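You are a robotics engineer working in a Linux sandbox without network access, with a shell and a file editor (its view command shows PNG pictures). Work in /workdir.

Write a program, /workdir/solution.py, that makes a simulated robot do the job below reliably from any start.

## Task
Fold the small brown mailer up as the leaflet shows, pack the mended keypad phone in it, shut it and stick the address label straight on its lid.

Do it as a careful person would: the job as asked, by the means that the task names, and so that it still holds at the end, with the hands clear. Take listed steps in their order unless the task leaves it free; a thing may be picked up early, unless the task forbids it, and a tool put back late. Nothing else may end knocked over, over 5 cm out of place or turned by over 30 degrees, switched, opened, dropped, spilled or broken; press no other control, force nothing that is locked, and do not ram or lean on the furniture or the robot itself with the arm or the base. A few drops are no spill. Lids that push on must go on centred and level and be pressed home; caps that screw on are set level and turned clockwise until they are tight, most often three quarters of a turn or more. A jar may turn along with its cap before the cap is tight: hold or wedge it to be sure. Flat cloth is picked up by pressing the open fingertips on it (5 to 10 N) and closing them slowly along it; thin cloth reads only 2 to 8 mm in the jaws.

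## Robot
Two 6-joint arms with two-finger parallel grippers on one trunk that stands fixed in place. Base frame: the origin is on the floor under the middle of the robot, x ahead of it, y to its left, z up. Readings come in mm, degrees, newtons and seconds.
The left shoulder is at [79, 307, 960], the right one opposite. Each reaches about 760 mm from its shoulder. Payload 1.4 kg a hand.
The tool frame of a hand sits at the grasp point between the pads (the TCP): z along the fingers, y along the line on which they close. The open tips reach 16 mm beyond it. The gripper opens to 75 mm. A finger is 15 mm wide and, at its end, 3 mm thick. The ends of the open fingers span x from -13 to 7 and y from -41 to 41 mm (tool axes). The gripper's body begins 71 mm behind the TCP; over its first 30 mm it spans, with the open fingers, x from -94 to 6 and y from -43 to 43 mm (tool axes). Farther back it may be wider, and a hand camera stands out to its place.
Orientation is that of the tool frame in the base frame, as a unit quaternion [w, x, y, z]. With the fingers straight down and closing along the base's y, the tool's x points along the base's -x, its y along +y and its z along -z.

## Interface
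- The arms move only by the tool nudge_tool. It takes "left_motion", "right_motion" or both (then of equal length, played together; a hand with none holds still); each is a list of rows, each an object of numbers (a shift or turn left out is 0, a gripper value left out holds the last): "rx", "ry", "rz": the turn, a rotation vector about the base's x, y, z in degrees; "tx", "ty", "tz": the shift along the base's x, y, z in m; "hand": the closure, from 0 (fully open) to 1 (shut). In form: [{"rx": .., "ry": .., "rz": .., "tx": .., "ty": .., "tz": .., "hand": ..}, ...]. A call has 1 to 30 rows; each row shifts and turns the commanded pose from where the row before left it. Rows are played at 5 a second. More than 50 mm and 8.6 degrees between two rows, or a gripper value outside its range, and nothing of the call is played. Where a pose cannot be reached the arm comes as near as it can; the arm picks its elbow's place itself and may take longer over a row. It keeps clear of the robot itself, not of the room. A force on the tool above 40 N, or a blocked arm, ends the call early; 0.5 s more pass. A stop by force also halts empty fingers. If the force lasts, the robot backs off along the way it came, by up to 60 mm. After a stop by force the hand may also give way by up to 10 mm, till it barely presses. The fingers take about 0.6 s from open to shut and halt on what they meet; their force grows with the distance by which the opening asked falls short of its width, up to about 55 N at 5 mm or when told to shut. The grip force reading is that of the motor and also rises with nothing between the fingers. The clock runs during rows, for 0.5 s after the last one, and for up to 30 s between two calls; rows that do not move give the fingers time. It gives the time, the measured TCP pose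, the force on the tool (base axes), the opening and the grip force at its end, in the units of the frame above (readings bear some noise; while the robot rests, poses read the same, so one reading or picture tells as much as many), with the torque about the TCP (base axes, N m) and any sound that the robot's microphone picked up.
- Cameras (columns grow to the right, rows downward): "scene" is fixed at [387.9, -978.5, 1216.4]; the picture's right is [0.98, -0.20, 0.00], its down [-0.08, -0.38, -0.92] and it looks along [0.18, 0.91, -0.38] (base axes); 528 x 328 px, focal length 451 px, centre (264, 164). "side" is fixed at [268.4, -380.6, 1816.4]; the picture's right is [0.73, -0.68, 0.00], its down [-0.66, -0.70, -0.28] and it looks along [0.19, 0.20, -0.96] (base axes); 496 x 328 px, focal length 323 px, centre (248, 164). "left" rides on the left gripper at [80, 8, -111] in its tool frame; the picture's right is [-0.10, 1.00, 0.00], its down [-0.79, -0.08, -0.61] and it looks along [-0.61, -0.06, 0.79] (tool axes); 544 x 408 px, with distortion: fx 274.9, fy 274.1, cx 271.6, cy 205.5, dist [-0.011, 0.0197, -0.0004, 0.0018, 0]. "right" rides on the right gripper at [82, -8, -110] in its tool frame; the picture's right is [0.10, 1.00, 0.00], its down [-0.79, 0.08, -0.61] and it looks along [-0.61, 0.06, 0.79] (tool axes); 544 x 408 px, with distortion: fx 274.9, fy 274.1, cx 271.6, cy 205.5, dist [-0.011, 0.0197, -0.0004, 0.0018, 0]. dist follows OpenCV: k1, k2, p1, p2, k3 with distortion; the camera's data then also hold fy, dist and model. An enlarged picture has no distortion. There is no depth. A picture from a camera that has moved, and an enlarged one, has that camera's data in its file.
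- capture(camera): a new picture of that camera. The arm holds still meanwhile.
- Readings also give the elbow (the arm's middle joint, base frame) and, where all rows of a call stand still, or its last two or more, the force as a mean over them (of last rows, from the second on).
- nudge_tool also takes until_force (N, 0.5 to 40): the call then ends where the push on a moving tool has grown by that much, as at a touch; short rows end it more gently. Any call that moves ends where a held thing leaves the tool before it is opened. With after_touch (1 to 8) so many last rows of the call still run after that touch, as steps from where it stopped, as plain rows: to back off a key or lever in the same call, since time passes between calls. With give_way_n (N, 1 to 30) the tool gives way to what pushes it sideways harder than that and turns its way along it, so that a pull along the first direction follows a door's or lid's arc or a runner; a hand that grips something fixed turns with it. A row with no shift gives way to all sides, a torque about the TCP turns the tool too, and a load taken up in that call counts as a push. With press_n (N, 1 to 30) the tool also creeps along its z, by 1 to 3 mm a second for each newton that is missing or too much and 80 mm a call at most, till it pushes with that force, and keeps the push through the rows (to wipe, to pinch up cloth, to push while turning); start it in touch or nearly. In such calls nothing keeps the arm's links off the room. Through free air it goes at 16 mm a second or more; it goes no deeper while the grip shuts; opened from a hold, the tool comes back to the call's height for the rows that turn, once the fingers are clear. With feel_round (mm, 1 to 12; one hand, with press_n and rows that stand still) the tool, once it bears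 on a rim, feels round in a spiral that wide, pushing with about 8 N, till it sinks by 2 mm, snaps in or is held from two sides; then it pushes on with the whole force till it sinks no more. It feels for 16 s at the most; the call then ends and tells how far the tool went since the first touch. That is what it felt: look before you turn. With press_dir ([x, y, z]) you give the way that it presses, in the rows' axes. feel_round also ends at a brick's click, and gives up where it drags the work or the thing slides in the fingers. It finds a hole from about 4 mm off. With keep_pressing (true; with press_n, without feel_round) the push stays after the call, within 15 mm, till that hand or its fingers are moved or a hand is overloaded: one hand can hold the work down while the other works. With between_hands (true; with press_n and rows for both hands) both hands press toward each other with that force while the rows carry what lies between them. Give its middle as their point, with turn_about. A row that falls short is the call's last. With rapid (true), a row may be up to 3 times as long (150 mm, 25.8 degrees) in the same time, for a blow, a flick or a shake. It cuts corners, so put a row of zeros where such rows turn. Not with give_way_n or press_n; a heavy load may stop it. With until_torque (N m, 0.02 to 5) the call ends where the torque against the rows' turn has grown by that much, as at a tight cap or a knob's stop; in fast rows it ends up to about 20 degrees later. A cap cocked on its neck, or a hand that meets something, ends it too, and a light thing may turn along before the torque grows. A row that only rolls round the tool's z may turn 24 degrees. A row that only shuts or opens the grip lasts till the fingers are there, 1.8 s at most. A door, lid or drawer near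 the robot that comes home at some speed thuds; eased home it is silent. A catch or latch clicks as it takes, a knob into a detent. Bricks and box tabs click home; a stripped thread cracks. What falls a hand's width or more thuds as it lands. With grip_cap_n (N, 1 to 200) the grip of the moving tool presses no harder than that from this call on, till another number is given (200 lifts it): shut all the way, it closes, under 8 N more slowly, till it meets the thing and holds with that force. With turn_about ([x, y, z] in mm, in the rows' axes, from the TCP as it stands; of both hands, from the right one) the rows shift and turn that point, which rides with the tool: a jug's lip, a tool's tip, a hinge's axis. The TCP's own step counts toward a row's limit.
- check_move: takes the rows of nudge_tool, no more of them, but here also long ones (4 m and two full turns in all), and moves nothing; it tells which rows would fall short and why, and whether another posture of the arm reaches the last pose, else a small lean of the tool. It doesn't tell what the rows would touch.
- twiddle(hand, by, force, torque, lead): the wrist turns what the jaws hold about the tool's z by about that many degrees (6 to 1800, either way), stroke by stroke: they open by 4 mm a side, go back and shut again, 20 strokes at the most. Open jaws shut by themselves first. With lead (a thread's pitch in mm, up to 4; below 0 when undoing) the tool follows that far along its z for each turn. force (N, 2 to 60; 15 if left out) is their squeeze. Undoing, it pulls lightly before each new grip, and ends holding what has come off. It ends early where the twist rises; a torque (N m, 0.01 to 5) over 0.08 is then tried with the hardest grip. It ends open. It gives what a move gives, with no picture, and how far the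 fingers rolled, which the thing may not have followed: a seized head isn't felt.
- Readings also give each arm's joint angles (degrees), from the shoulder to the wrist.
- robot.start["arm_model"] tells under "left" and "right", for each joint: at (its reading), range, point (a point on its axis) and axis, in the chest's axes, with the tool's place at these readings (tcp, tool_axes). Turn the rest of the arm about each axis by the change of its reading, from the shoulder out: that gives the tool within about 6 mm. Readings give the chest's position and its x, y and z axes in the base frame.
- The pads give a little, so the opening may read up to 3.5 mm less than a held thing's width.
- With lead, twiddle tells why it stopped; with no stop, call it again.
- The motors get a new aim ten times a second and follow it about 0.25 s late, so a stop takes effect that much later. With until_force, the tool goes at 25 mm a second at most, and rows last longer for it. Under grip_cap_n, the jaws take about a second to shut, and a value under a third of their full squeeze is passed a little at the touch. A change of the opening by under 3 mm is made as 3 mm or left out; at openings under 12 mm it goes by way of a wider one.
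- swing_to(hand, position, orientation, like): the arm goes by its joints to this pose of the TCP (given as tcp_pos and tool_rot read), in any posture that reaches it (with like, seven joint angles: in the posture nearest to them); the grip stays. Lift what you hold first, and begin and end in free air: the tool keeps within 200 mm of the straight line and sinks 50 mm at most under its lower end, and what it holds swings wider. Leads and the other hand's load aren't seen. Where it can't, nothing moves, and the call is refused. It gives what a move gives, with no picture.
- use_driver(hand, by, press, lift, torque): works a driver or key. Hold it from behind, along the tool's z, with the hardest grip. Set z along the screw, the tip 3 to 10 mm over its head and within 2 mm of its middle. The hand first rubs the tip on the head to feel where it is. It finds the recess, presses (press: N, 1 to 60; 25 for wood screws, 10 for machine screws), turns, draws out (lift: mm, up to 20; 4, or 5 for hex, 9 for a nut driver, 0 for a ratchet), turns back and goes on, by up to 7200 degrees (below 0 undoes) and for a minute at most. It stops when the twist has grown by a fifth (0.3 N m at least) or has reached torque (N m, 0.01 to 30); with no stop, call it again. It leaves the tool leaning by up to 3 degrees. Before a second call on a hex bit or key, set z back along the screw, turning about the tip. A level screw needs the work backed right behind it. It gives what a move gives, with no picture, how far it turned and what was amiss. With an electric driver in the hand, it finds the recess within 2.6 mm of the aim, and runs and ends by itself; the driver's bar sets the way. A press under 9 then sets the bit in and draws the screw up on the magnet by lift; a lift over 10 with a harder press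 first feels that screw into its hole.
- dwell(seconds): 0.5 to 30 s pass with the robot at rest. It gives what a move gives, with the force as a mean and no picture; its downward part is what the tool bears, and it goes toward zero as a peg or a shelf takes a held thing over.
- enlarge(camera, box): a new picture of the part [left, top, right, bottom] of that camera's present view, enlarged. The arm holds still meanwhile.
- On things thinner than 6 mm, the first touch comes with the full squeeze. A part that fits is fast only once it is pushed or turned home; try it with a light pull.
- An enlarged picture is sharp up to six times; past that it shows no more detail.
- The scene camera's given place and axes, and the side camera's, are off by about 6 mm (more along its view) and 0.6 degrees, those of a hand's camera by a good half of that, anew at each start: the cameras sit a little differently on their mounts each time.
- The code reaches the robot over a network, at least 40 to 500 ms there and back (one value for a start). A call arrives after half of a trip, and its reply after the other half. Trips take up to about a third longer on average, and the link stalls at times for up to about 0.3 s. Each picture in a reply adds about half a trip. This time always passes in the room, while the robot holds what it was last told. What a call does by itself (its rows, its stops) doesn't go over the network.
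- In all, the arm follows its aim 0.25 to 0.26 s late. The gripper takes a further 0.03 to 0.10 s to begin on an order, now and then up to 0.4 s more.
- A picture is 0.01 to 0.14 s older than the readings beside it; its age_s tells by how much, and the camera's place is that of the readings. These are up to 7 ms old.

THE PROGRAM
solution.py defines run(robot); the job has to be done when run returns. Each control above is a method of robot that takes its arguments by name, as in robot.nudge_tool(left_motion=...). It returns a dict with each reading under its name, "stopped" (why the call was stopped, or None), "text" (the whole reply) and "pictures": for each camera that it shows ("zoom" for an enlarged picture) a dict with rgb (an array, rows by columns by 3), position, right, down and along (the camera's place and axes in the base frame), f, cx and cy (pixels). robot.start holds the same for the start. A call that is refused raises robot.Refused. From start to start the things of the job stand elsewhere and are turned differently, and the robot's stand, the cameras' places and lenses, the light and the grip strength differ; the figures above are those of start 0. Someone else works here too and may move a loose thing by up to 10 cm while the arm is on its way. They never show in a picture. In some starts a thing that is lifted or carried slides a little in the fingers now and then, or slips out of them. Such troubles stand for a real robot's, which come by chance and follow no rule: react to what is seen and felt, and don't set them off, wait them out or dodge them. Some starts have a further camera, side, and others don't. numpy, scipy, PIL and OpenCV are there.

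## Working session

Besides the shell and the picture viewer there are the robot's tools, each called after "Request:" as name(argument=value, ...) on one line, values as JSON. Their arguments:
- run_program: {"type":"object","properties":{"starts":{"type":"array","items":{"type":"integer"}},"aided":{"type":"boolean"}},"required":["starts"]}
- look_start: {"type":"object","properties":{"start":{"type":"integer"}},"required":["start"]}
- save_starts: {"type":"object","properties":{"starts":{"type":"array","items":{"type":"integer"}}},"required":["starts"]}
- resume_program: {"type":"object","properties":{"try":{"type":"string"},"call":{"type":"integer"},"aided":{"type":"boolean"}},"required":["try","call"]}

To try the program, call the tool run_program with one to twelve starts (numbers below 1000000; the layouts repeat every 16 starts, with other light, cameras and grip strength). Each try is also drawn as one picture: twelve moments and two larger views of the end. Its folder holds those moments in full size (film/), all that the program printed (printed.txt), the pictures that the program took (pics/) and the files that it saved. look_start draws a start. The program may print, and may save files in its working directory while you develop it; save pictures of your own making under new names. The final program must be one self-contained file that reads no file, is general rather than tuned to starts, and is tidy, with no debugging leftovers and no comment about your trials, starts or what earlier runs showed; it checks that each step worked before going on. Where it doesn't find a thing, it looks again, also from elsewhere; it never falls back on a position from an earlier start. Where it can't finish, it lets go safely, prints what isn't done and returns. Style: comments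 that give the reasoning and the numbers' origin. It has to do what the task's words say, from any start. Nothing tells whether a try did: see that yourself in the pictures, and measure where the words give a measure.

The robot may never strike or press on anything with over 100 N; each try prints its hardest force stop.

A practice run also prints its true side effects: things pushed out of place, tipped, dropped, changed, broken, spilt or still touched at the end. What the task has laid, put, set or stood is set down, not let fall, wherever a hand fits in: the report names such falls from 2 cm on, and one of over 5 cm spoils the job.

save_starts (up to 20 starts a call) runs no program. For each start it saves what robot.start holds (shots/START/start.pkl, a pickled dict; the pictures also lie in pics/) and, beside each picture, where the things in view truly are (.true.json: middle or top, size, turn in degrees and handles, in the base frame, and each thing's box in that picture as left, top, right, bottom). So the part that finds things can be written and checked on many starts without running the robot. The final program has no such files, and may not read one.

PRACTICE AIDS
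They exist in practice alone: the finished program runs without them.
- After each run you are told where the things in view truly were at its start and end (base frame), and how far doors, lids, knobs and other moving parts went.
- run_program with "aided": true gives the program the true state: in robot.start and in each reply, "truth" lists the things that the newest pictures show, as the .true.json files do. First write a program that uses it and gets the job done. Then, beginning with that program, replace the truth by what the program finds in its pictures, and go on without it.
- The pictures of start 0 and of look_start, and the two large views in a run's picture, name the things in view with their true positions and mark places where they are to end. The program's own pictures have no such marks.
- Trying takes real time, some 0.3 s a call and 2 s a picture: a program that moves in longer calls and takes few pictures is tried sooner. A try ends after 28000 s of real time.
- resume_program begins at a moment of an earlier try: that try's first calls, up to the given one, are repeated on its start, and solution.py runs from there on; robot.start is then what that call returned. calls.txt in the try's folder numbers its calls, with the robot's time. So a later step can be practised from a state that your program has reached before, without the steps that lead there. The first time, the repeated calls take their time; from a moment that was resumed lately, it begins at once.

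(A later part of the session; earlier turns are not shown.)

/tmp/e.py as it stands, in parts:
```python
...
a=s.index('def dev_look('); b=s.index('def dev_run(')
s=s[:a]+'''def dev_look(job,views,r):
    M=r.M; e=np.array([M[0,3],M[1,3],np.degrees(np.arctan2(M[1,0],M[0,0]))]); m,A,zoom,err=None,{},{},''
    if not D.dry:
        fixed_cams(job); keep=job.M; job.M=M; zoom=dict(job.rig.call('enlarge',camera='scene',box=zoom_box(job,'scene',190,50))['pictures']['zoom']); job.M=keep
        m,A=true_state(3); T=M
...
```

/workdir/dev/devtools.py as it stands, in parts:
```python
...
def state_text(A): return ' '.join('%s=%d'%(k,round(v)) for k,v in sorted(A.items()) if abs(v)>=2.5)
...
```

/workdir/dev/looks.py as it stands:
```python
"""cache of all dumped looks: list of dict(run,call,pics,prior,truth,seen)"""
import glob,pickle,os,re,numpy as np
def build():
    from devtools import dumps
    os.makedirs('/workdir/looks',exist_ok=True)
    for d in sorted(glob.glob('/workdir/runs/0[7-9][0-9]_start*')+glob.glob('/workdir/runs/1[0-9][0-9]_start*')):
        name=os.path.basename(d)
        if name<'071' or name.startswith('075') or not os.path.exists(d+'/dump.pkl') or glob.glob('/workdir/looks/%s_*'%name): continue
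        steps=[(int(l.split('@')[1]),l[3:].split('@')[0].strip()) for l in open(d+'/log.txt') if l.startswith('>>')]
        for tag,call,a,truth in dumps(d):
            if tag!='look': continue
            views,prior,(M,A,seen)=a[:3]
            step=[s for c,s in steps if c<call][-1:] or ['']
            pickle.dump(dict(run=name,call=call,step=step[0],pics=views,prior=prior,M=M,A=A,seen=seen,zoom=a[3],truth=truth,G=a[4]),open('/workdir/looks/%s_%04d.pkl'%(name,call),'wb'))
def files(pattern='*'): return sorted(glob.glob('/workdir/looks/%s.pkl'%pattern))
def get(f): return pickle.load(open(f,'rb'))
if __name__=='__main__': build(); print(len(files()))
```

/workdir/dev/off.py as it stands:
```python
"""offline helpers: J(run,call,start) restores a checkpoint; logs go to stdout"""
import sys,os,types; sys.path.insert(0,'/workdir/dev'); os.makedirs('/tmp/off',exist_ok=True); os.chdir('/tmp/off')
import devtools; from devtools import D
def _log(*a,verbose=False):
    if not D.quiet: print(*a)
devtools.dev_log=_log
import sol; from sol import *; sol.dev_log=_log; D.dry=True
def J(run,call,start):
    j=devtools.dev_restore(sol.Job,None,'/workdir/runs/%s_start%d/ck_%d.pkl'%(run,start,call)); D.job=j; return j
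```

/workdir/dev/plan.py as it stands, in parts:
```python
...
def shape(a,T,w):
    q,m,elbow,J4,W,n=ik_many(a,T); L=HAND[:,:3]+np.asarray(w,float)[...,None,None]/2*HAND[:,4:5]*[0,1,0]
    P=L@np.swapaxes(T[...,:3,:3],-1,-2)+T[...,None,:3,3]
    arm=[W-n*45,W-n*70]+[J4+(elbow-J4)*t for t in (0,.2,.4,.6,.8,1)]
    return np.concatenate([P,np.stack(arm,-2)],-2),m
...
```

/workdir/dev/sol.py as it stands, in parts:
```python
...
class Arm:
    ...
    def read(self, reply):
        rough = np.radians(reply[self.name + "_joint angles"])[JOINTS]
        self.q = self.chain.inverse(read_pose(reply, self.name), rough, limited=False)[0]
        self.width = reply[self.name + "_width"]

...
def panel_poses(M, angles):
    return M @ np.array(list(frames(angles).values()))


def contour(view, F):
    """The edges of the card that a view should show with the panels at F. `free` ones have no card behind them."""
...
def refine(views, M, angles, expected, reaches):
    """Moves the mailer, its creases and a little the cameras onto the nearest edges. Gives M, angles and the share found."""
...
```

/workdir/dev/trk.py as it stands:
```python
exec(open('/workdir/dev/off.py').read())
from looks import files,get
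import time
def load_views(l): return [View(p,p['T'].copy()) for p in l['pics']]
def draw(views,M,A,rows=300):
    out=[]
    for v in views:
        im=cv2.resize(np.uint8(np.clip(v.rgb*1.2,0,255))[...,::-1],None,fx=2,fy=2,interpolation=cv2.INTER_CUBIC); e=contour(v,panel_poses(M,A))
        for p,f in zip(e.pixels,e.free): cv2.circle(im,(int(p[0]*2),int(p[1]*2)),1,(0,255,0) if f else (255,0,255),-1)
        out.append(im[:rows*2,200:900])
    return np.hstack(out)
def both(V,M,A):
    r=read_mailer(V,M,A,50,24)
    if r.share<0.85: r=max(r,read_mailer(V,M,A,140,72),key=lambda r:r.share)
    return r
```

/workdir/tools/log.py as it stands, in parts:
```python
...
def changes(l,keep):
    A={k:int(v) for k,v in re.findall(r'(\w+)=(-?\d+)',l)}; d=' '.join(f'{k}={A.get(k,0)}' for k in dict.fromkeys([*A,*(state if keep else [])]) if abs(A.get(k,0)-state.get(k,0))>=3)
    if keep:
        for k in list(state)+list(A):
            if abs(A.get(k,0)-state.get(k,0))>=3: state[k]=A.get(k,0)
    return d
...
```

Request:
run_program(starts=[19,23,26,28,30], aided=true)

```text
start 19: the program ran to its end; ended at 369 s after 170 calls; force stops 0; side effects: none; picture: runs/078_start19/film.png
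truly, at the start (base frame, mm): small brown mailer middle [346.0, -104.0, 741.0], turned 108.0 degrees; mended keypad phone middle [341.0, 186.0, 748.0], turned 172.0 degrees; small brown mailer inside top [343.0, -105.0, 743.0], turned 108.0 degrees; address label middle [389.0, -367.0, 815.0], turned -98.0 degrees; small brown mailer right inner wall middle [294.0, 60.0, 741.0], turned to 0.0 degrees (shut 90.0, open 0.0); small brown mailer left back ear middle [308.0, -235.0, 741.0], turned to 0.0 degrees (shut 90.0, open 0.0); small brown mailer right wall top middle [302.0, 34.0, 741.0], turned to 0.0 degrees (shut 90.0, open 0.0); small brown mailer right outer wall middle [310.0, 8.0, 741.0], turned to -0.0 degrees (shut 90.0, open 0.0); small brown mailer left wall top middle [391.0, -242.0, 741.0], turned to 0.0 degrees (shut 90.0, open 0.0); small brown mailer left inner wall middle [399.0, -267.0, 741.0], turned to 0.0 degrees (shut 90.0, open 0.0); small brown mailer left outer wall middle [383.0, -216.0, 741.0], turned to -0.0 degrees (shut 90.0, open 0.0); label feeder middle [427.0, -372.0, 777.0], turned -98.0 degrees; small brown mailer right back ear middle [239.0, -20.0, 741.0], turned to 0.0 degrees (shut 90.0, open 0.0); small brown mailer left lid wing middle [228.0, -246.0, 741.0], turned to 0.0 degrees (shut 90.0, open 0.0); small brown mailer right front ear middle [385.0, 27.0, 741.0], turned to -0.0 degrees (shut 90.0, open 0.0); small brown mailer back wall middle [272.0, -128.0, 741.0], turned to -0.0 degrees (shut 90.0, open 0.0)
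truly, at the end (base frame, mm): small brown mailer middle [374.0, 58.0, 742.0], turned -97.0 degrees; mended keypad phone middle [241.0, 207.0, 748.0], turned -120.0 degrees; small brown mailer inside top [378.0, 58.0, 743.0], turned -97.0 degrees; address label middle [389.0, -367.0, 815.0], turned -98.0 degrees; label feeder middle [427.0, -372.0, 777.0], turned -98.0 degrees; small brown mailer left inner wall middle [394.0, 229.0, 742.0], turned to 0.0 degrees (shut 90.0, open 0.0); small brown mailer left wall top middle [391.0, 202.0, 742.0], turned to 0.1 degrees (shut 90.0, open 0.0); small brown mailer left front ear middle [311.0, 179.0, 742.0], turned to 0.1 degrees (shut 90.0, open 0.0); small brown mailer right inner wall middle [354.0, -112.0, 742.0], turned to -0.2 degrees (shut 90.0, open 0.0); small brown mailer left outer wall middle [387.0, 175.0, 741.0], turned to -0.0 degrees (shut 90.0, open 0.0); small brown mailer right wall top middle [357.0, -86.0, 742.0], turned to -0.2 degrees (shut 90.0, open 0.0); small brown mailer right outer wall middle [360.0, -59.0, 742.0], turned to 0.2 degrees (shut 90.0, open 0.0); small brown mailer left back ear middle [463.0, 162.0, 742.0], turned to 0.1 degrees (shut 90.0, open 0.0); small brown mailer right front ear middle [284.0, -45.0, 742.0], turned to 0.1 degrees (shut 90.0, open 0.0); small brown mailer right back ear middle [437.0, -63.0, 742.0], turned to 0.1 degrees (shut 90.0, open 0.0); small brown mailer front wall middle [297.0, 67.0, 742.0], turned to 0.0 degrees (shut 90.0, open 0.0)
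truly, parts that move: small brown mailer right inner wall turns from 90 (shut) to 0 (open) degrees: 0 at the start, -0.2 to 0 on the way, -0.2 at the end; small brown mailer left back ear turns from 90 (shut) to 0 (open) degrees: 0 at the start, 0 to 0.1 on the way, 0.1 at the end; small brown mailer right wall top turns from 90 (shut) to 0 (open) degrees: 0 at the start, -0.2 to 0 on the way, -0.2 at the end; small brown mailer right outer wall turns from 90 (shut) to 0 (open) degrees: -0 at the start, -0 to 0.2 on the way, 0.2 at the end; small brown mailer left wall top turns from 90 (shut) to 0 (open) degrees: 0 at the start, 0 to 0.1 on the way, 0.1 at the end; small brown mailer left inner wall turns from 90 (shut) to 0 (open) degrees: 0 at the start, 0 to 0 on the way, 0 at the end; small brown mailer left outer wall turns from 90 (shut) to 0 (open) degrees: -0 at the start, -0 to -0 on the way, -0 at the end; small brown mailer right back ear turns from 90 (shut) to 0 (open) degrees: 0 at the start, 0 to 0.1 on the way, 0.1 at the end
Not done: the mailer is not folded up, the phone is not packed, the lid is not shut, the label is not on the lid

start 23: the program ran to its end; ended at 272 s after 158 calls; force stops 1, the hardest at 40 N; side effects: none; picture: runs/078_start23/film.png
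truly, at the start (base frame, mm): small brown mailer middle [355.0, 56.0, 741.0], turned 58.0 degrees; mended keypad phone middle [546.0, 286.0, 748.0], turned -52.0 degrees; small brown mailer inside top [351.0, 58.0, 743.0], turned 58.0 degrees; address label middle [309.0, -272.0, 815.0], turned -115.0 degrees; small brown mailer left inner wall middle [263.0, -90.0, 741.0], turned to 0.0 degrees (shut 90.0, open 0.0); small brown mailer left wall top middle [277.0, -67.0, 741.0], turned to 0.0 degrees (shut 90.0, open 0.0); small brown mailer left front ear middle [359.0, -81.0, 741.0], turned to -0.0 degrees (shut 90.0, open 0.0); small brown mailer left outer wall middle [292.0, -44.0, 741.0], turned to 0.0 degrees (shut 90.0, open 0.0); label feeder middle [344.0, -288.0, 777.0], turned -115.0 degrees; small brown mailer left back ear middle [229.0, 1.0, 741.0], turned to 0.0 degrees (shut 90.0, open 0.0); small brown mailer front wall middle [420.0, 14.0, 741.0], turned to 0.0 degrees (shut 90.0, open 0.0); small brown mailer back wall middle [289.0, 97.0, 741.0], turned to -0.0 degrees (shut 90.0, open 0.0); small brown mailer left lid wing middle [170.0, 55.0, 741.0], turned to 0.0 degrees (shut 90.0, open 0.0); small brown mailer lid middle [224.0, 138.0, 741.0], turned to -0.0 degrees (shut 90.0, open 0.0); small brown mailer right front ear middle [480.0, 110.0, 741.0], turned to -0.0 degrees (shut 90.0, open 0.0); small brown mailer right outer wall middle [418.0, 155.0, 741.0], turned to -0.0 degrees (shut 90.0, open 0.0)
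truly, at the end (base frame, mm): small brown mailer middle [377.0, -2.0, 741.0], turned -70.0 degrees; mended keypad phone middle [260.0, 337.0, 748.0], turned 30.0 degrees; small brown mailer inside top [381.0, -1.0, 743.0], turned -70.0 degrees; address label middle [309.0, -272.0, 815.0], turned -115.0 degrees; label feeder middle [344.0, -288.0, 777.0], turned -115.0 degrees; small brown mailer left inner wall middle [318.0, 159.0, 742.0], turned to 0.1 degrees (shut 90.0, open 0.0); small brown mailer right front ear middle [345.0, -135.0, 742.0], turned to 0.0 degrees (shut 90.0, open 0.0); small brown mailer left wall top middle [327.0, 134.0, 742.0], turned to -0.1 degrees (shut 90.0, open 0.0); small brown mailer right inner wall middle [437.0, -163.0, 742.0], turned to -0.0 degrees (shut 90.0, open 0.0); small brown mailer left outer wall middle [337.0, 108.0, 742.0], turned to 0.0 degrees (shut 90.0, open 0.0); small brown mailer right wall top middle [428.0, -138.0, 742.0], turned to -0.0 degrees (shut 90.0, open 0.0); small brown mailer left back ear middle [410.0, 131.0, 742.0], turned to 0.1 degrees (shut 90.0, open 0.0); small brown mailer right outer wall middle [418.0, -113.0, 742.0], turned to 0.0 degrees (shut 90.0, open 0.0); small brown mailer left front ear middle [266.0, 77.0, 742.0], turned to 0.0 degrees (shut 90.0, open 0.0); small brown mailer left lid wing middle [489.0, 145.0, 742.0], turned to 0.1 degrees (shut 90.0, open 0.0); small brown mailer front wall middle [304.0, -29.0, 742.0], turned to 0.1 degrees (shut 90.0, open 0.0)
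truly, parts that move: small brown mailer left inner wall turns from 90 (shut) to 0 (open) degrees: 0 at the start, 0 to 0.1 on the way, 0.1 at the end; small brown mailer left wall top turns from 90 (shut) to 0 (open) degrees: 0 at the start, -0.1 to 0 on the way, -0.1 at the end; small brown mailer left front ear turns from 90 (shut) to 0 (open) degrees: -0 at the start, -0 to 0.1 on the way, 0 at the end; small brown mailer left outer wall turns from 90 (shut) to 0 (open) degrees: 0 at the start, 0 to 0.1 on the way, 0 at the end; small brown mailer left back ear turns from 90 (shut) to 0 (open) degrees: 0 at the start, 0 to 0.1 on the way, 0.1 at the end; small brown mailer front wall turns from 90 (shut) to 0 (open) degrees: 0 at the start, 0 to 0.1 on the way, 0.1 at the end; small brown mailer back wall turns from 90 (shut) to 0 (open) degrees: -0 at the start, -0 to -0 on the way, -0 at the end; small brown mailer left lid wing turns from 90 (shut) to 0 (open) degrees: 0 at the start, 0 to 0.1 on the way, 0.1 at the end
Not done: the mailer is not folded up, the phone is not packed, the lid is not shut, the label is not on the lid

start 26: the program ran to its end; ended at 1225 s after 590 calls; force stops 0; side effects: none; picture: runs/078_start26/film.png
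truly, at the start (base frame, mm): small brown mailer middle [401.0, 29.0, 741.0], turned -82.0 degrees; mended keypad phone middle [525.0, 246.0, 748.0], turned -43.0 degrees; small brown mailer inside top [405.0, 29.0, 743.0], turned -82.0 degrees; address label middle [524.0, -251.0, 815.0], turned -97.0 degrees; label feeder middle [562.0, -256.0, 777.0], turned -97.0 degrees; small brown mailer left inner wall middle [376.0, 199.0, 741.0], turned to 0.0 degrees (shut 90.0, open 0.0); small brown mailer right inner wall middle [425.0, -141.0, 741.0], turned to 0.0 degrees (shut 90.0, open 0.0); small brown mailer left wall top middle [380.0, 172.0, 741.0], turned to 0.0 degrees (shut 90.0, open 0.0); small brown mailer right front ear middle [341.0, -94.0, 741.0], turned to -0.0 degrees (shut 90.0, open 0.0); small brown mailer right wall top middle [421.0, -115.0, 741.0], turned to 0.0 degrees (shut 90.0, open 0.0); small brown mailer left outer wall middle [384.0, 145.0, 741.0], turned to 0.0 degrees (shut 90.0, open 0.0); small brown mailer right outer wall middle [417.0, -88.0, 741.0], turned to 0.0 degrees (shut 90.0, open 0.0)
truly, at the end (base frame, mm): small brown mailer middle [413.0, -1.0, 741.0], turned -89.0 degrees; mended keypad phone middle [406.0, 7.0, 751.0], turned -87.0 degrees; small brown mailer inside top [417.0, -1.0, 743.0], turned -89.0 degrees; address label middle [414.0, -19.0, 789.0], turned -89.0 degrees; small brown mailer right wall top middle [414.0, -92.0, 790.0], turned to 82.3 degrees (shut 90.0, open 0.0); small brown mailer left wall top middle [412.0, 89.0, 790.0], turned to 78.3 degrees (shut 90.0, open 0.0); small brown mailer right front ear middle [383.0, -92.0, 765.0], turned to 89.5 degrees (shut 90.0, open 0.0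); small brown mailer left front ear middle [381.0, 88.0, 765.0], turned to 89.5 degrees (shut 90.0, open 0.0); small brown mailer right outer wall middle [414.0, -95.0, 766.0], turned to 89.5 degrees (shut 90.0, open 0.0); label feeder middle [562.0, -256.0, 777.0], turned -97.0 degrees; small brown mailer left outer wall middle [412.0, 92.0, 766.0], turned to 89.5 degrees (shut 90.0, open 0.0); small brown mailer right inner wall middle [414.0, -88.0, 767.0], turned to 96.7 degrees (shut 90.0, open 0.0); small brown mailer right lid wing middle [414.0, -84.0, 770.0], turned to 88.7 degrees (shut 90.0, open 0.0); small brown mailer left inner wall middle [412.0, 85.0, 767.0], turned to 100.7 degrees (shut 90.0, open 0.0); small brown mailer left lid wing middle [412.0, 81.0, 770.0], turned to 88.7 degrees (shut 90.0, open 0.0); small brown mailer right back ear middle [444.0, -91.0, 764.0], turned to 89.5 degrees (shut 90.0, open 0.0)
truly, parts that move: small brown mailer left inner wall turns from 90 (shut) to 0 (open) degrees: 0 at the start, 0 to 127.1 on the way, 100.7 at the end; small brown mailer right inner wall turns from 90 (shut) to 0 (open) degrees: 0 at the start, -0.1 to 103.3 on the way, 96.7 at the end; small brown mailer left wall top turns from 90 (shut) to 0 (open) degrees: 0 at the start, 0 to 80 on the way, 78.3 at the end; small brown mailer right front ear turns from 90 (shut) to 0 (open) degrees: -0 at the start, -21.8 to 144.8 on the way, 89.5 at the end; small brown mailer right wall top turns from 90 (shut) to 0 (open) degrees: 0 at the start, 0 to 89.8 on the way, 82.3 at the end; small brown mailer left outer wall turns from 90 (shut) to 0 (open) degrees: 0 at the start, -0.1 to 90.7 on the way, 89.5 at the end; small brown mailer right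 outer wall turns from 90 (shut) to 0 (open) degrees: 0 at the start, -0.1 to 90.8 on the way, 89.5 at the end; small brown mailer left front ear turns from 90 (shut) to 0 (open) degrees: -0 at the start, -21.8 to 150.7 on the way, 89.5 at the end
Done.

start 28: the program ran to its end; ended at 873 s after 434 calls; force stops 0; side effects: none; picture: runs/078_start28/film.png
truly, at the start (base frame, mm): small brown mailer middle [448.0, 25.0, 741.0], turned -177.0 degrees; mended keypad phone middle [474.0, 295.0, 748.0], turned 178.0 degrees; small brown mailer inside top [448.0, 21.0, 743.0], turned -177.0 degrees; address label middle [604.0, -274.0, 815.0], turned -76.0 degrees; small brown mailer tuck flap middle [458.0, -202.0, 741.0], turned to 0.0 degrees (shut 90.0, open 0.0); small brown mailer right lid wing middle [356.0, -135.0, 741.0], turned to 0.0 degrees (shut 90.0, open 0.0); label feeder middle [641.0, -264.0, 777.0], turned -76.0 degrees
truly, at the end (base frame, mm): small brown mailer middle [431.0, -5.0, 741.0], turned -91.0 degrees; mended keypad phone middle [474.0, 295.0, 748.0], turned 178.0 degrees; small brown mailer inside top [435.0, -5.0, 743.0], turned -91.0 degrees; address label middle [604.0, -274.0, 815.0], turned -76.0 degrees; small brown mailer right inner wall middle [426.0, -176.0, 749.0], turned to 16.6 degrees (shut 90.0, open 0.0); small brown mailer left wall top middle [434.0, 119.0, 783.0], turned to 17.8 degrees (shut 90.0, open 0.0); small brown mailer left inner wall middle [434.0, 103.0, 802.0], turned to 65.9 degrees (shut 90.0, open 0.0); small brown mailer right wall top middle [427.0, -150.0, 742.0], turned to 0.1 degrees (shut 90.0, open 0.0); small brown mailer right front ear middle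 [393.0, -100.0, 767.0], turned to 75.6 degrees (shut 90.0, open 0.0); small brown mailer right outer wall middle [428.0, -122.0, 742.0], turned to 0.7 degrees (shut 90.0, open 0.0); small brown mailer right lid wing middle [514.0, -106.0, 838.0], turned to 0.0 degrees (shut 90.0, open 0.0); small brown mailer left outer wall middle [434.0, 103.0, 761.0], turned to 52.0 degrees (shut 90.0, open 0.0); small brown mailer left front ear middle [398.0, 83.0, 768.0], turned to 96.5 degrees (shut 90.0, open 0.0); small brown mailer left lid wing middle [519.0, 92.0, 838.0], turned to 2.2 degrees (shut 90.0, open 0.0); small brown mailer right back ear middle [468.0, -101.0, 770.0], turned to 76.4 degrees (shut 90.0, open 0.0); small brown mailer left back ear middle [472.0, 86.0, 770.0], turned to 84.3 degrees (shut 90.0, open 0.0)
truly, parts that move: small brown mailer tuck flap turns from 90 (shut) to 0 (open) degrees: 0 at the start, 0 to 0 on the way, 0 at the end; small brown mailer right lid wing turns from 90 (shut) to 0 (open) degrees: 0 at the start, 0 to 0 on the way, 0 at the end; small brown mailer right front ear turns from 90 (shut) to 0 (open) degrees: -0 at the start, -5.5 to 143.9 on the way, 75.6 at the end; small brown mailer right back ear turns from 90 (shut) to 0 (open) degrees: 0 at the start, 0 to 142.3 on the way, 76.4 at the end; small brown mailer front wall turns from 90 (shut) to 0 (open) degrees: 0 at the start, 0 to 137.2 on the way, 81.1 at the end; small brown mailer lid turns from 90 (shut) to 0 (open) degrees: -0 at the start, -1.9 to 1.5 on the way, -1.1 at the end; small brown mailer right wall top turns from 90 (shut) to 0 (open) degrees: -0 at the start, -0.1 to 12.5 on the way, 0.1 at the end; small brown mailer right outer wall turns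 from 90 (shut) to 0 (open) degrees: -0 at the start, -0.1 to 6.1 on the way, 0.7 at the end
Not done: the mailer is not folded up, the phone is not packed, the lid is not shut, the label is not on the lid

start 30: the program ran to its end; ended at 1283 s after 622 calls; force stops 0; side effects: none; picture: runs/078_start30/film.png
truly, at the start (base frame, mm): small brown mailer middle [373.0, -74.0, 741.0], turned -81.0 degrees; mended keypad phone middle [382.0, 185.0, 748.0], turned -24.0 degrees; small brown mailer inside top [377.0, -73.0, 743.0], turned -81.0 degrees; address label middle [375.0, -426.0, 815.0], turned -77.0 degrees; small brown mailer right front ear middle [316.0, -198.0, 741.0], turned to -0.0 degrees (shut 90.0, open 0.0); small brown mailer right wall top middle [397.0, -217.0, 741.0], turned to 0.0 degrees (shut 90.0, open 0.0); small brown mailer right outer wall middle [393.0, -190.0, 741.0], turned to -0.0 degrees (shut 90.0, open 0.0); small brown mailer right inner wall middle [402.0, -243.0, 741.0], turned to 0.0 degrees (shut 90.0, open 0.0); small brown mailer front wall middle [297.0, -87.0, 741.0], turned to 0.0 degrees (shut 90.0, open 0.0); small brown mailer right back ear middle [468.0, -173.0, 741.0], turned to 0.0 degrees (shut 90.0, open 0.0); label feeder middle [412.0, -417.0, 777.0], turned -77.0 degrees; small brown mailer back wall middle [451.0, -61.0, 741.0], turned to -0.0 degrees (shut 90.0, open 0.0); small brown mailer right lid wing middle [544.0, -146.0, 741.0], turned to 0.0 degrees (shut 90.0, open 0.0); small brown mailer left front ear middle [279.0, 25.0, 741.0], turned to -0.0 degrees (shut 90.0, open 0.0); small brown mailer left outer wall middle [354.0, 42.0, 741.0], turned to -0.0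 degrees (shut 90.0, open 0.0); small brown mailer lid middle [526.0, -49.0, 741.0], turned to -0.0 degrees (shut 90.0, open 0.0)
truly, at the end (base frame, mm): small brown mailer middle [419.0, 10.0, 741.0], turned -86.0 degrees; mended keypad phone middle [413.0, 9.0, 751.0], turned -86.0 degrees; small brown mailer inside top [423.0, 10.0, 743.0], turned -86.0 degrees; address label middle [417.0, -6.0, 789.0], turned -83.0 degrees; label feeder middle [412.0, -417.0, 777.0], turned -77.0 degrees; small brown mailer left wall top middle [412.0, 100.0, 790.0], turned to 82.6 degrees (shut 90.0, open 0.0); small brown mailer left front ear middle [382.0, 98.0, 765.0], turned to 89.5 degrees (shut 90.0, open 0.0); small brown mailer left outer wall middle [412.0, 103.0, 766.0], turned to 89.5 degrees (shut 90.0, open 0.0); small brown mailer left inner wall middle [413.0, 96.0, 767.0], turned to 96.5 degrees (shut 90.0, open 0.0); small brown mailer left lid wing middle [413.0, 92.0, 770.0], turned to 88.7 degrees (shut 90.0, open 0.0); small brown mailer right wall top middle [425.0, -80.0, 790.0], turned to 79.7 degrees (shut 90.0, open 0.0); small brown mailer left back ear middle [443.0, 102.0, 764.0], turned to 89.5 degrees (shut 90.0, open 0.0); small brown mailer right front ear middle [394.0, -82.0, 765.0], turned to 89.5 degrees (shut 90.0, open 0.0); small brown mailer right outer wall middle [425.0, -83.0, 766.0], turned to 89.5 degrees (shut 90.0, open 0.0); small brown mailer right inner wall middle [425.0, -76.0, 767.0], turned to 99.3 degrees (shut 90.0, open 0.0); small brown mailer right lid wing middle [424.0, -72.0, 770.0], turned to 88.7 degrees (shut 90.0, open 0.0)
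truly, parts that move: small brown mailer right front ear turns from 90 (shut) to 0 (open) degrees: -0 at the start, -15.7 to 145.7 on the way, 89.5 at the end; small brown mailer right wall top turns from 90 (shut) to 0 (open) degrees: 0 at the start, 0 to 98.9 on the way, 79.7 at the end; small brown mailer right outer wall turns from 90 (shut) to 0 (open) degrees: -0 at the start, -0.1 to 90.7 on the way, 89.5 at the end; small brown mailer right inner wall turns from 90 (shut) to 0 (open) degrees: 0 at the start, -0.1 to 101.1 on the way, 99.3 at the end; small brown mailer front wall turns from 90 (shut) to 0 (open) degrees: 0 at the start, 0 to 141.9 on the way, 89.1 at the end; small brown mailer right back ear turns from 90 (shut) to 0 (open) degrees: 0 at the start, 0 to 143.3 on the way, 89.5 at the end; small brown mailer back wall turns from 90 (shut) to 0 (open) degrees: -0 at the start, -0 to 127.6 on the way, 91.4 at the end; small brown mailer right lid wing turns from 90 (shut) to 0 (open) degrees: 0 at the start, 0 to 145.7 on the way, 88.7 at the end
Done.
```

```bash
cd /workdir; cat > tools/l.sh <<'E'
#!/bin/bash
# l.sh RUN START [first last] [v]
python3 /workdir/tools/log.py "$@" | grep -v "plan viewpoint" | grep -v "^@[0-9]* pinch [A-Za-z]*: ([-0-9 .]*) q[0-9.]* *[A-Za-z]*=[0-9]*$" | cut -c1-${W:-230}
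E
chmod +x tools/l.sh; cat tools/log.py; for s in 19 23; do echo == $s; tools/l.sh 078 $s; done; echo; tools/l.sh 078 28 | tail -14
```

```text
"""log.py run start [first call] [last call] [v]: one line per step"""
import sys,re
run,S=sys.argv[1:3]; a=[int(x) for x in sys.argv[3:] if x.isdigit()]+[0,0][len([x for x in sys.argv[3:] if x.isdigit()]):]; lo,hi=a[0],a[1] or 1e9; V='v' in sys.argv
L=open(f'/workdir/runs/{run}_start{S}/'+('verbose.txt' if V else 'log.txt')).read().split('\n')
state={}; cur=0; line=''; seen=set(); out=[]
def tidy(s): return re.sub(r'\[ ','[',re.sub(r' +',' ',re.sub(r'np.float64|array|\.(?=[ \]])','',s))).strip()
def flush():
    global line
    if line and lo<=cur<=hi: out.append(line if V else line[:330])
    line=''
def changes(l,keep):
    A={k:int(v) for k,v in re.findall(r'(\w+)=(-?\d+)',l)}; d=' '.join(f'{k}={A.get(k,0)}' for k in dict.fromkeys([*A,*(state if keep else [])]) if abs(A.get(k,0)-state.get(k,0))>=3)
    if keep:
        for k in list(state)+list(A):
            if abs(A.get(k,0)-state.get(k,0))>=3: state[k]=A.get(k,0)
    return d
for l in L:
    if l.startswith('>>'):
        flush(); cur=int(l.split('@')[1]); line='@%d '%cur+l[3:].split('@')[0].strip()+':'; seen=set()
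    elif l.startswith('[#'):
        p=re.findall(r'\[([-\d. ]+)\]',l); line+=(' \n  => ' if V else ' ')+'('+tidy(p[0])+') '+changes(l.split('unseen')[0].split('|')[0],True)+(' |'+l.split('|',1)[1] if '|' in l else '')
    elif l.startswith('   ~'):
        if V: p=re.findall(r'\[([-\d. ]+)\]',l); line+='\n  ~'+l[4:].split('#')[0]+(tidy(p[0]) if p else '')+' '+changes(l,False)
    elif 'note#' in l:
        k=re.findall(r"meet the [\w' ]+|limit at \d+ N|left the tool|\w+ \w+ leant|hand on the other arm|click|thud|blocked",l) or [l.split(' ',3)[-1][:70]]
        for x in k:
            if x not in seen: seen.add(x); line+=' !'+x+';'
    elif 'station' in l and l.rstrip().split('->')[-1].count('None'): continue
    elif l.lstrip().startswith(('plan ','route ')) and not V:
        t=tidy(l); t=re.sub(r'\[.*\] ','',t); t=' '.join(t.split()[:5]).replace('__init__ ','')
        if len(seen)<3 and t[:14] not in seen: seen.add(t[:14]); line+=' '+t+';'
    elif any(k in l for k in('blank fit','anchored','cal [','misfits','foothold' if not V else 'cal [')): continue
    elif l.strip(): line+=('\n  ' if V else ' ')+tidy(l)[:400 if V else 110]+';'*(not V)
flush(); print('\n'.join(out[:int(1e9) if V else 45]))
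== 19
 blank [351 -102.3 104 ] 0.54; bench 150.0 248.0 [634.2 -85.2 -98 ] phone [333.1 184.3 -7.9] label [386.8 -367.1 -97.9]; (341 -104 108.) Lwing=71 Rwing=47 lid=-16 tuck=125 (341 -103 108.) Rwing=12 lid=-12 tuck=69
@53 pinch Lin: station [341 -103 108.4] inf -> ((0.6666666666666666), ([390, 10, -88])) 1; move phone [260 190 60]; phone lies [-0.5 -1.8 0.1]; (340 -103 108.) tuck=119
@69 pinch Lin: station [340 -102.6 108.2] inf -> (0.0, ([410, 10, -88])) 1; way 19; (384 -49 163.) Rwing=5 tuck=4 Lwing=0 lid=0
@84 pinch Lin: station [383.9 -48.9 162.6] inf -> ((7.920408678547401), ([370, 40, -85])) 14; move phone [230 190 90]; phone lies [-0.8 -2.1 179.8]; (384 -49 163.) Rwing=0 tuck=0
@100 pinch Lin: station [383.6 -48.5 162.7] inf -> ((7.920408678547401), ([370, 40, -85])) 14; no place for the phone -4 0; way 6; (469 51 -172.)  (470 50 -172.) 
@119 pinch Lin: station [470.3 50.3 -171.9] inf -> ((7.920408678547401), ([370, 40, -85])) 14; plan carry_phone left trunk -9; move phone [230 205 60]; phone lies [2.4 -1.1 -0.1]; (469 51 -172.) 
@135 pinch Lin: station [468.5 50.9 -171.7] inf -> ((7.920408678547401), ([370, 40, -85])) 14; no place for the phone -17 0; way 18; (395 127 -120.)  (396 127 -121.) 
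@155 pinch Lin: station [395.9 127.2 -120.6] 34.0 -> ((7.920408678547401), ([370, 40, -85])) 14; no place for the phone -1 0; way 18; (366 59 -96.)  END #170 t369 wall403 cpu86;
== 23
 blank [365.7 49.1 56 ] 0.5; bench 150.0 396.0 [678 72 -90] phone [555.2 283.6 -52 ] label [315.1 -274.2 -115.7]; (362 53 57.) tuck=92
@61 pinch Lin: station [362.3 53.2 57.2] inf -> (0.0, ([410, 10, -88])) 1; move phone [275 340 30]; phone lies [-5.4 -0.6 -0.4]; (362 54 57.) tuck=0
@77 pinch Lin: station [361.8 53.7 57.5] inf -> ((0.6666666666666666), ([390, 10, -88])) 1; way 15; (360 2 15.) 
@92 pinch Lin: station [360.1 2.2 15 ] inf -> ((0.6666666666666666), ([390, 10, -88])) 1; way 21; (397 -10 -39.) 
@107 pinch Lin: station [397.2 -9.8 -38.7] 37.0 -> ((0.6666666666666666), ([390, 10, -88])) 1; way 34; !limit at 40 N; FAILED stopped in row 14 (left hand): the force on the tool passed its limit at 40 N (the readings are from af;
@143 pinch Lin: station [387.8 -2.9 -51.6] 26.0 -> ((0.6666666666666666), ([390, 10, -88])) 1; way 36; (385 -4 -70.)  END #158 t271 wall301 cpu47;

@132 pinch front: (418 4 -92.) front=14
@145 pinch front: (422 4 -92.) front=23
@158 lift_front: (427 3 -89.) front=41
@176 prop_back: (434 -1 -88.) back=39 front=31
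@195 raise_back: (430 -7 -88.) back=71
@214 raise_front: (431 -6 -88.) front=79
@235 fold_ear 1 back: (430 -5 -88.) Rbear=85 back=67
@253 fold_ear 1 front: (430 -5 -88.) Rfear=84 front=76
@270 fold_ear -1 back: (429 -6 -88.) Lbear=83
@288 fold_ear -1 front: (429 -6 -88.) Lfear=85
@306 lift_side -1: (426 -7 -88.) Lin=30 Lout=44 back=64
@330 roll_side -1: (423 -8 -89.) Lin=104 Lout=93 Ltop=38 Lwing=5 back=90 front=81
@366 roll_side -1: (426 -6 -91.) Lin=76 Lout=51 Rbear=82 back=72
@402 roll_side -1: (426 -4 -91.) Ltop=10 Rbear=78 Rfear=81 Lwing=0 END #434 t873 wall1020 cpu134;
```

```bash
cd /workdir; python3 - <<'E'
s=open('tools/log.py').read()
s=s.replace('''+changes(l.split('unseen')[0].split('|')[0],True)+''','''+changes(l.split('unseen')[0].split('|')[0],True)+''.join(' <'+x+'>' for x in re.findall(r'q0\\.[0-8]\\d|MERR \\[[^\\]]*\\]|\\w+=-?\\d+\\(-?\\d+!\\)',l))+''')
s=s.replace("r'np.float64|array|","r'np.float64|array|(?<=\\.\\d)\\d{3,}|")
open('tools/log.py','w').write(s)
E
W=400 tools/l.sh 078 28 330 440 v; for s in 26 30; do tools/l.sh 078 $s | grep '<\|!\|FAIL\|shut\|label\|pack' ; done
```

```text
@330 roll_side -1:
  plan __init__ left [10 1 30] tuck 10 Lwing 10 lid 10
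  plan __init__ right [50 1 -91] Rwing 8 Rin 8 Rfear 8
  plan carry_phone left [5 6 0] front 10 Lfear 18 bench 26
  plan __init__ left [10 1 30] tuck 10 Lwing 10 lid 10
  plan __init__ right [50 1 -91] Rwing 8 Rin 8 Rfear 8
  press lag [-0.3 5.6 7.5] 0.5
  guide 1.0:F0,0 e-1,-8 w0 | 1.5:F1,-1 e-1,-5 w0 | 2.0:F1,-2 e-2,-1 w0 | 3.0:F1,-2 e1,1 w-2 | 3.5:F1,-2 e-0,1 w0 | 4.0:F1,-2 e-0,-1 w-1 | 5.0:F1,-2 e4,2 w-1 | 5.5:F2,-2 e4,-1 w1 | 6.0:F3,-3 e3,-3 w4
  squeezed 16.6 [-84.4 0.1 24.3]
  roll 6 7.4 600 13.3 [-89 -2.2 20.9]
  roll 10 10.4 600 11.7 [-89.7 -1.6 21.4]
  roll 14 13.4 600 13.0 [-90 -1.2 21.6]
  roll 18 17.0 688 14.8 [-90.6 -1.3 21.2]
  roll 22 20.8 835 16.6 [-91 -1.7 20.9]
  roll 26 25.1 1018 19.0 [-92.3 -1.9 20.1]
  => (423 -8 -89.) Lin=104 Lout=93 Ltop=38 Lwing=5 back=90 front=81 <Lbear=82(90!)> <Lfear=84(90!)> <Lin=104(81!)> <Ltop=38(62!)>
  phone seen [-2.9 -0.7 0 ]
@366 roll_side -1:
  plan __init__ left [30 -5 31] Lwing 10 tuck 10 Ltop 10
  plan __init__ right [51 0 -89] Rwing 5 Rin 5 Rfear 9
  plan carry_phone left [-7 7 0] front 4 tuck 4 reach 4
  plan __init__ left [30 -5 31] Lwing 10 tuck 10 Ltop 10
  plan __init__ right [51 0 -89] Rwing 5 Rin 5 Rfear 9
  press lag [0.6 0.7 5.8] -0.5
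  guide 1.0:F0,0 e-0,-5 w-0 | 1.5:F1,-1 e-5,-6 w-0 | 2.0:F1,-1 e-7,-6 w-0 | 3.0:F-0,-1 e-4,-6 w1 | 3.5:F-1,-2 e-5,-7 w0 | 4.0:F-1,-2 e-6,-8 w-0 | 5.0:F-1,-3 e4,4 w2 | 5.5:F-1,-3 e5,1 w4 | 6.0:F0,-3 e3,-2 w7
  squeezed 27.8 [-83.5 0.9 40.6]
  roll 6 7.3 600 10.7 [-89.4 -15.4 14.1]
  roll 10 9.7 600 10.7 [-88.7 -15.3 20.2]
  roll 14 12.8 648 11.7 [-88.6 -15.4 24.3]
  roll 18 16.1 832 13.0 [-88.6 -15 27.2]
  roll 22 20.3 1110 17.2 [-90.5 -14.5 20.4]
  roll 26 24.5 1360 19.0 [-91.1 -14.7 23.1]
  => (426 -6 -91.) Lin=76 Lout=51 Rbear=82 back=72 <Lin=76(82!)>
  phone seen [-2.9 0.1 -0.9]
@402 roll_side -1:
  plan __init__ left [19 -3 29] Lwing 10 tuck 10 lid 11
  plan __init__ right [48 1 -87] Rin 9 Rwing 9 Rfear 9
  plan carry_phone left [7 3 0] front 9 Lout 16 Lfear 19
  plan __init__ left [19 -3 29] Lwing 10 tuck 10 lid 11
  plan __init__ right [48 1 -87] Rin 9 Rwing 9 Rfear 9
  press lag [-0.5 4.3 4.9] -1.2
  guide 1.0:F0,0 e-2,-1 w0 | 1.5:F0,-0 e-2,-1 w1 | 2.0:F0,0 e-2,-1 w0 | 3.0:F-0,0 e-1,-1 w-2 | 3.5:F-0,0 e0,1 w0 | 4.0:F-1,0 e1,1 w-0 | 5.0:F-1,0 e6,7 w4 | 5.5:F-0,1 e7,3 w8 | 6.0:F1,0 e4,3 w11
  squeezed 45.2 [-84.6 5 21.5]
  roll 6 2.8 600 45.5 [-82.3 3.5 21.5]
  roll 10 7.9 1080 46.0 [-83.2 3.6 23.1]
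  roll 14 12.3 1396 46.0 [-83.6 3.4 24.4]
  roll 18 17.4 1645 46.3 [-84.6 3.9 26.2]
  roll 22 20.7 1737 46.3 [-85.3 4.6 25.8]
  roll 26 33.1 1939 28.3 [-103.2 3.1 19.4]
  => (426 -4 -91.) Ltop=10 Rbear=78 Rfear=81 Lwing=0 <Lfear=85(96!)> <Lin=76(66!)> <Ltop=10(18!)> <Rfear=81(76!)>
  phone seen [-4 -0.8 -0.9]
  END #434 t873 wall1020 cpu134
 blank [397.2 32.3 -84 ] 0.68; bench 282.0 344.0 [722 84.7 -92 ] phone [526.4 242.7 -42.1] label [524.4 -254.8 -97.9]; (400 25 -82.) 
@78 pinch Lin: (400 23 -82.) Lin=22 <Lin=22(28!)>
@91 pinch Rin: (399 20 -82.) Rin=10 <Lin=23(28!)>
@104 pinch Rin: (400 18 -81.) Rin=20 <Lin=23(28!)>
@246 fold_ear 1 back: plan right label -17; station [408.8 11.5 -79.6] inf -> ((0.7), ([410, 10, -88])) 1; way 36; (407 6 -88.) 
@353 roll_side -1: !left the tool; !click; (405 4 -88.) Lout=90 Rfear=88 back=91 front=87 Lin=0 Lfear=0 Lbear=0
@388 lift_side 1: (403 6 -88.) Rin=30 Rout=35 <Rin=30(23!)>
@417 roll_side 1: !left the tool; !click; (404 5 -87.) Rout=89 back=88 Rin=0 Rfear=0 Rbear=0
@459 pack: phone lies [-1.5 -2.2 -0.5]; (405 -2 -90.) front=90
@475 fold_wing 1: (407 -8 -90.) Rwing=83 <Rwing=83(87!)>
@492 fold_wing -1: (407 -3 -90.) Lwing=85 <Rwing=82(87!)>
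@509 fold_tuck: (411 -3 -89.) tuck=54 <Rwing=82(87!)>
@526 shut_lid: (412 -5 -89.) Rout=93 back=92 lid=86 tuck=90 <Lwing=84(89!)> <Rwing=82(89!)>
@556 stick_label: close-up [-5.7 -0.7 1.6 0 0 0.5]; in hand [-0.7 0.9 2 -0.7 0.6 -0.7] 0.85; (412 -4 -89.)  <Lwing=84(89!)> <Rwing=82(89!)> on lid [-0.3 2.8 0.7 0.2] 0.56; END #590 t1225 wall1475 cpu159;
 blank [362.9 -87.7 -80 ] 0.59; bench 230.0 252.0 [670 -185.4 -86 ] phone [380.4 190.3 -23.6] label [382.5 -420.7 -76.2]; (375 -69 -80.) 
@360 lift_side -1: (433 57 -80.) Lin=27 Lout=42 <Lin=27(21!)>
@384 roll_side -1: !left the tool; !click; (435 59 -80.) Lout=89 back=88 front=86 Lin=0 Lbear=0 Lfear=0
@420 lift_side 1: (434 59 -80.) Rin=27 Rout=40 Rtop=-5 <Rin=27(20!)> <Rtop=-5(1!)>
@444 roll_side 1: !left the tool; !click; (435 60 -79.) Rout=90 Rin=0 Rbear=0 Rfear=0 Rtop=0
@482 pack: phone lies [0.6 -3.5 0.3]; (433 60 -80.) 
@560 shut_lid: (418 14 -85.) Rout=94 back=92 front=90 lid=86 tuck=90 <Lwing=84(89!)> <Rwing=82(89!)>
@590 stick_label: close-up [6.6 0.3 -3.9 0 0 0.1]; in hand [1.3 -0.4 -0.8 -5.6 0.6 -0.4] 0.77; (419 14 -85.)  <Lwing=84(89!)> <Rwing=82(89!)> on lid [-2.8 -0.2 3.5 0.4] 0.56; END #622 t1283 wall1551 cpu173;
```

```bash
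cd /workdir; cd dev; python3 looks.py; cd ..; ls looks | grep '078_start\(19\|23\)' | head -12 | tr '\n' ' '; for s in 19 23; do grep -h 'foothold\|slid' runs/078_start$s/verbose.txt; done
```

```text
592
078_start19_0048.pkl 078_start19_0052.pkl 078_start19_0068.pkl 078_start19_0083.pkl 078_start19_0099.pkl 078_start19_0114.pkl 078_start19_0118.pkl 078_start19_0134.pkl 078_start19_0150.pkl 078_start19_0154.pkl 078_start19_0169.pkl 078_start23_0060.pkl   foothold [ 60. -90.   0.] 23 96
  foothold [-40.  70.   0.] 13 31
  slid [ 378.8  -54.9 -174.3] tip lag [-4.9 -4.3 -2.2] [ 7.5  0.5 -2.9]
  foothold [-60. -90.   0.] 23 102
  foothold [ 40. 150.   0.] 12 95
  slid [ 362.    22.9 -122.4] tip lag [-4.5 -1.   0.7] [-2.1  3.2 -2.8]
  foothold [-80. -30.   0.] 23 76
  foothold [100. 150.   0.] 11 103
  slid [368.2  57.  -91.7] tip lag [ 5.1 11.2 -2.5] [ 17.4 -13.9  -3. ]
  foothold [-120.   10.    0.] 23 116
  foothold [180. -10.   0.] 23 132
  slid [370.  40. -85.] tip lag [-8.8 -5.9 -1.9] [-3.3  2.4  0.1]
  foothold [100. 150.   0.] 16 68
  foothold [-40. -70.   0.] 5 82
  slid [372.9 -15.  -22.5] tip lag [ 71.  -72.7   0.1] [-10.8   2.5  -3.4]
  foothold [-20. 230.   0.] 9 101
  foothold [ 40. -30.   0.] 11 52
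  slid [382.7  13.1 -64.8] tip lag [-4.1 -6.  -4. ] [-6.   1.5 -4. ]
  foothold [-180.   30.    0.] 3 109
  foothold [ 40. -10.   0.] 7 42
  foothold [-180.   30.    0.] 23 138
  foothold [60. 30.  0.] 9 50
  slid [390.  10. -88.] tip lag [32.6  6.9 -0.5] [-2.8 -0.1 -3.6]
```

```bash
cd /workdir; cat > dev/trk_show.py <<'E'
exec(open('/workdir/dev/trk.py').read())
rows=[]; k=float(os.environ.get('K',1.2))
for n in sys.argv[1:]:
    l=get(files(n)[0]); V=load_views(l); r=both(V,*l['prior']); refine(V,r.M,r.angles,r.angles,(3,2)); out=[]
    for v in V:
        im=cv2.resize(np.uint8(np.clip(v.rgb*1.2,0,255))[...,::-1],None,fx=k,fy=k,interpolation=cv2.INTER_CUBIC); e=contour(v,panel_poses(r.M,r.angles))
        if os.environ.get('H'): im[cv2.resize(v.hidden,im.shape[1::-1])>0.5,2]=120
        for p,f in zip(e.pixels,e.free): cv2.circle(im,(int(p[0]*k),int(p[1]*k)),1,(0,255,0) if f else (255,0,255),-1)
        c=(e.pixels.min(0)+e.pixels.max(0))/2*k; x,y=int(np.clip(c[0]-280,0,im.shape[1]-560)),max(0,int(c[1]-230)); o=np.zeros((400,560,3),np.uint8); cut=im[y:y+400,x:x+560]; o[:len(cut)]=cut; out.append(o)
    rows.append(np.hstack(out)); print(n,round(r.share,2),state_text(r.angles))
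cv2.imwrite('/workdir/view/a.png',np.vstack(rows))
E
H=1 python3 dev/trk_show.py 078_start19_0052 078_start23_0060 078_start28_0365
```

```text
078_start19_0052 0.93 Lwing=69 Rwing=12 lid=-12 tuck=69
078_start23_0060 0.86 tuck=92
078_start28_0365 0.95 Lbear=82 Lfear=84 Lin=104 Lout=93 Ltop=38 Lwing=5 Rbear=84 Rfear=84 Rin=19 back=90 front=81
```

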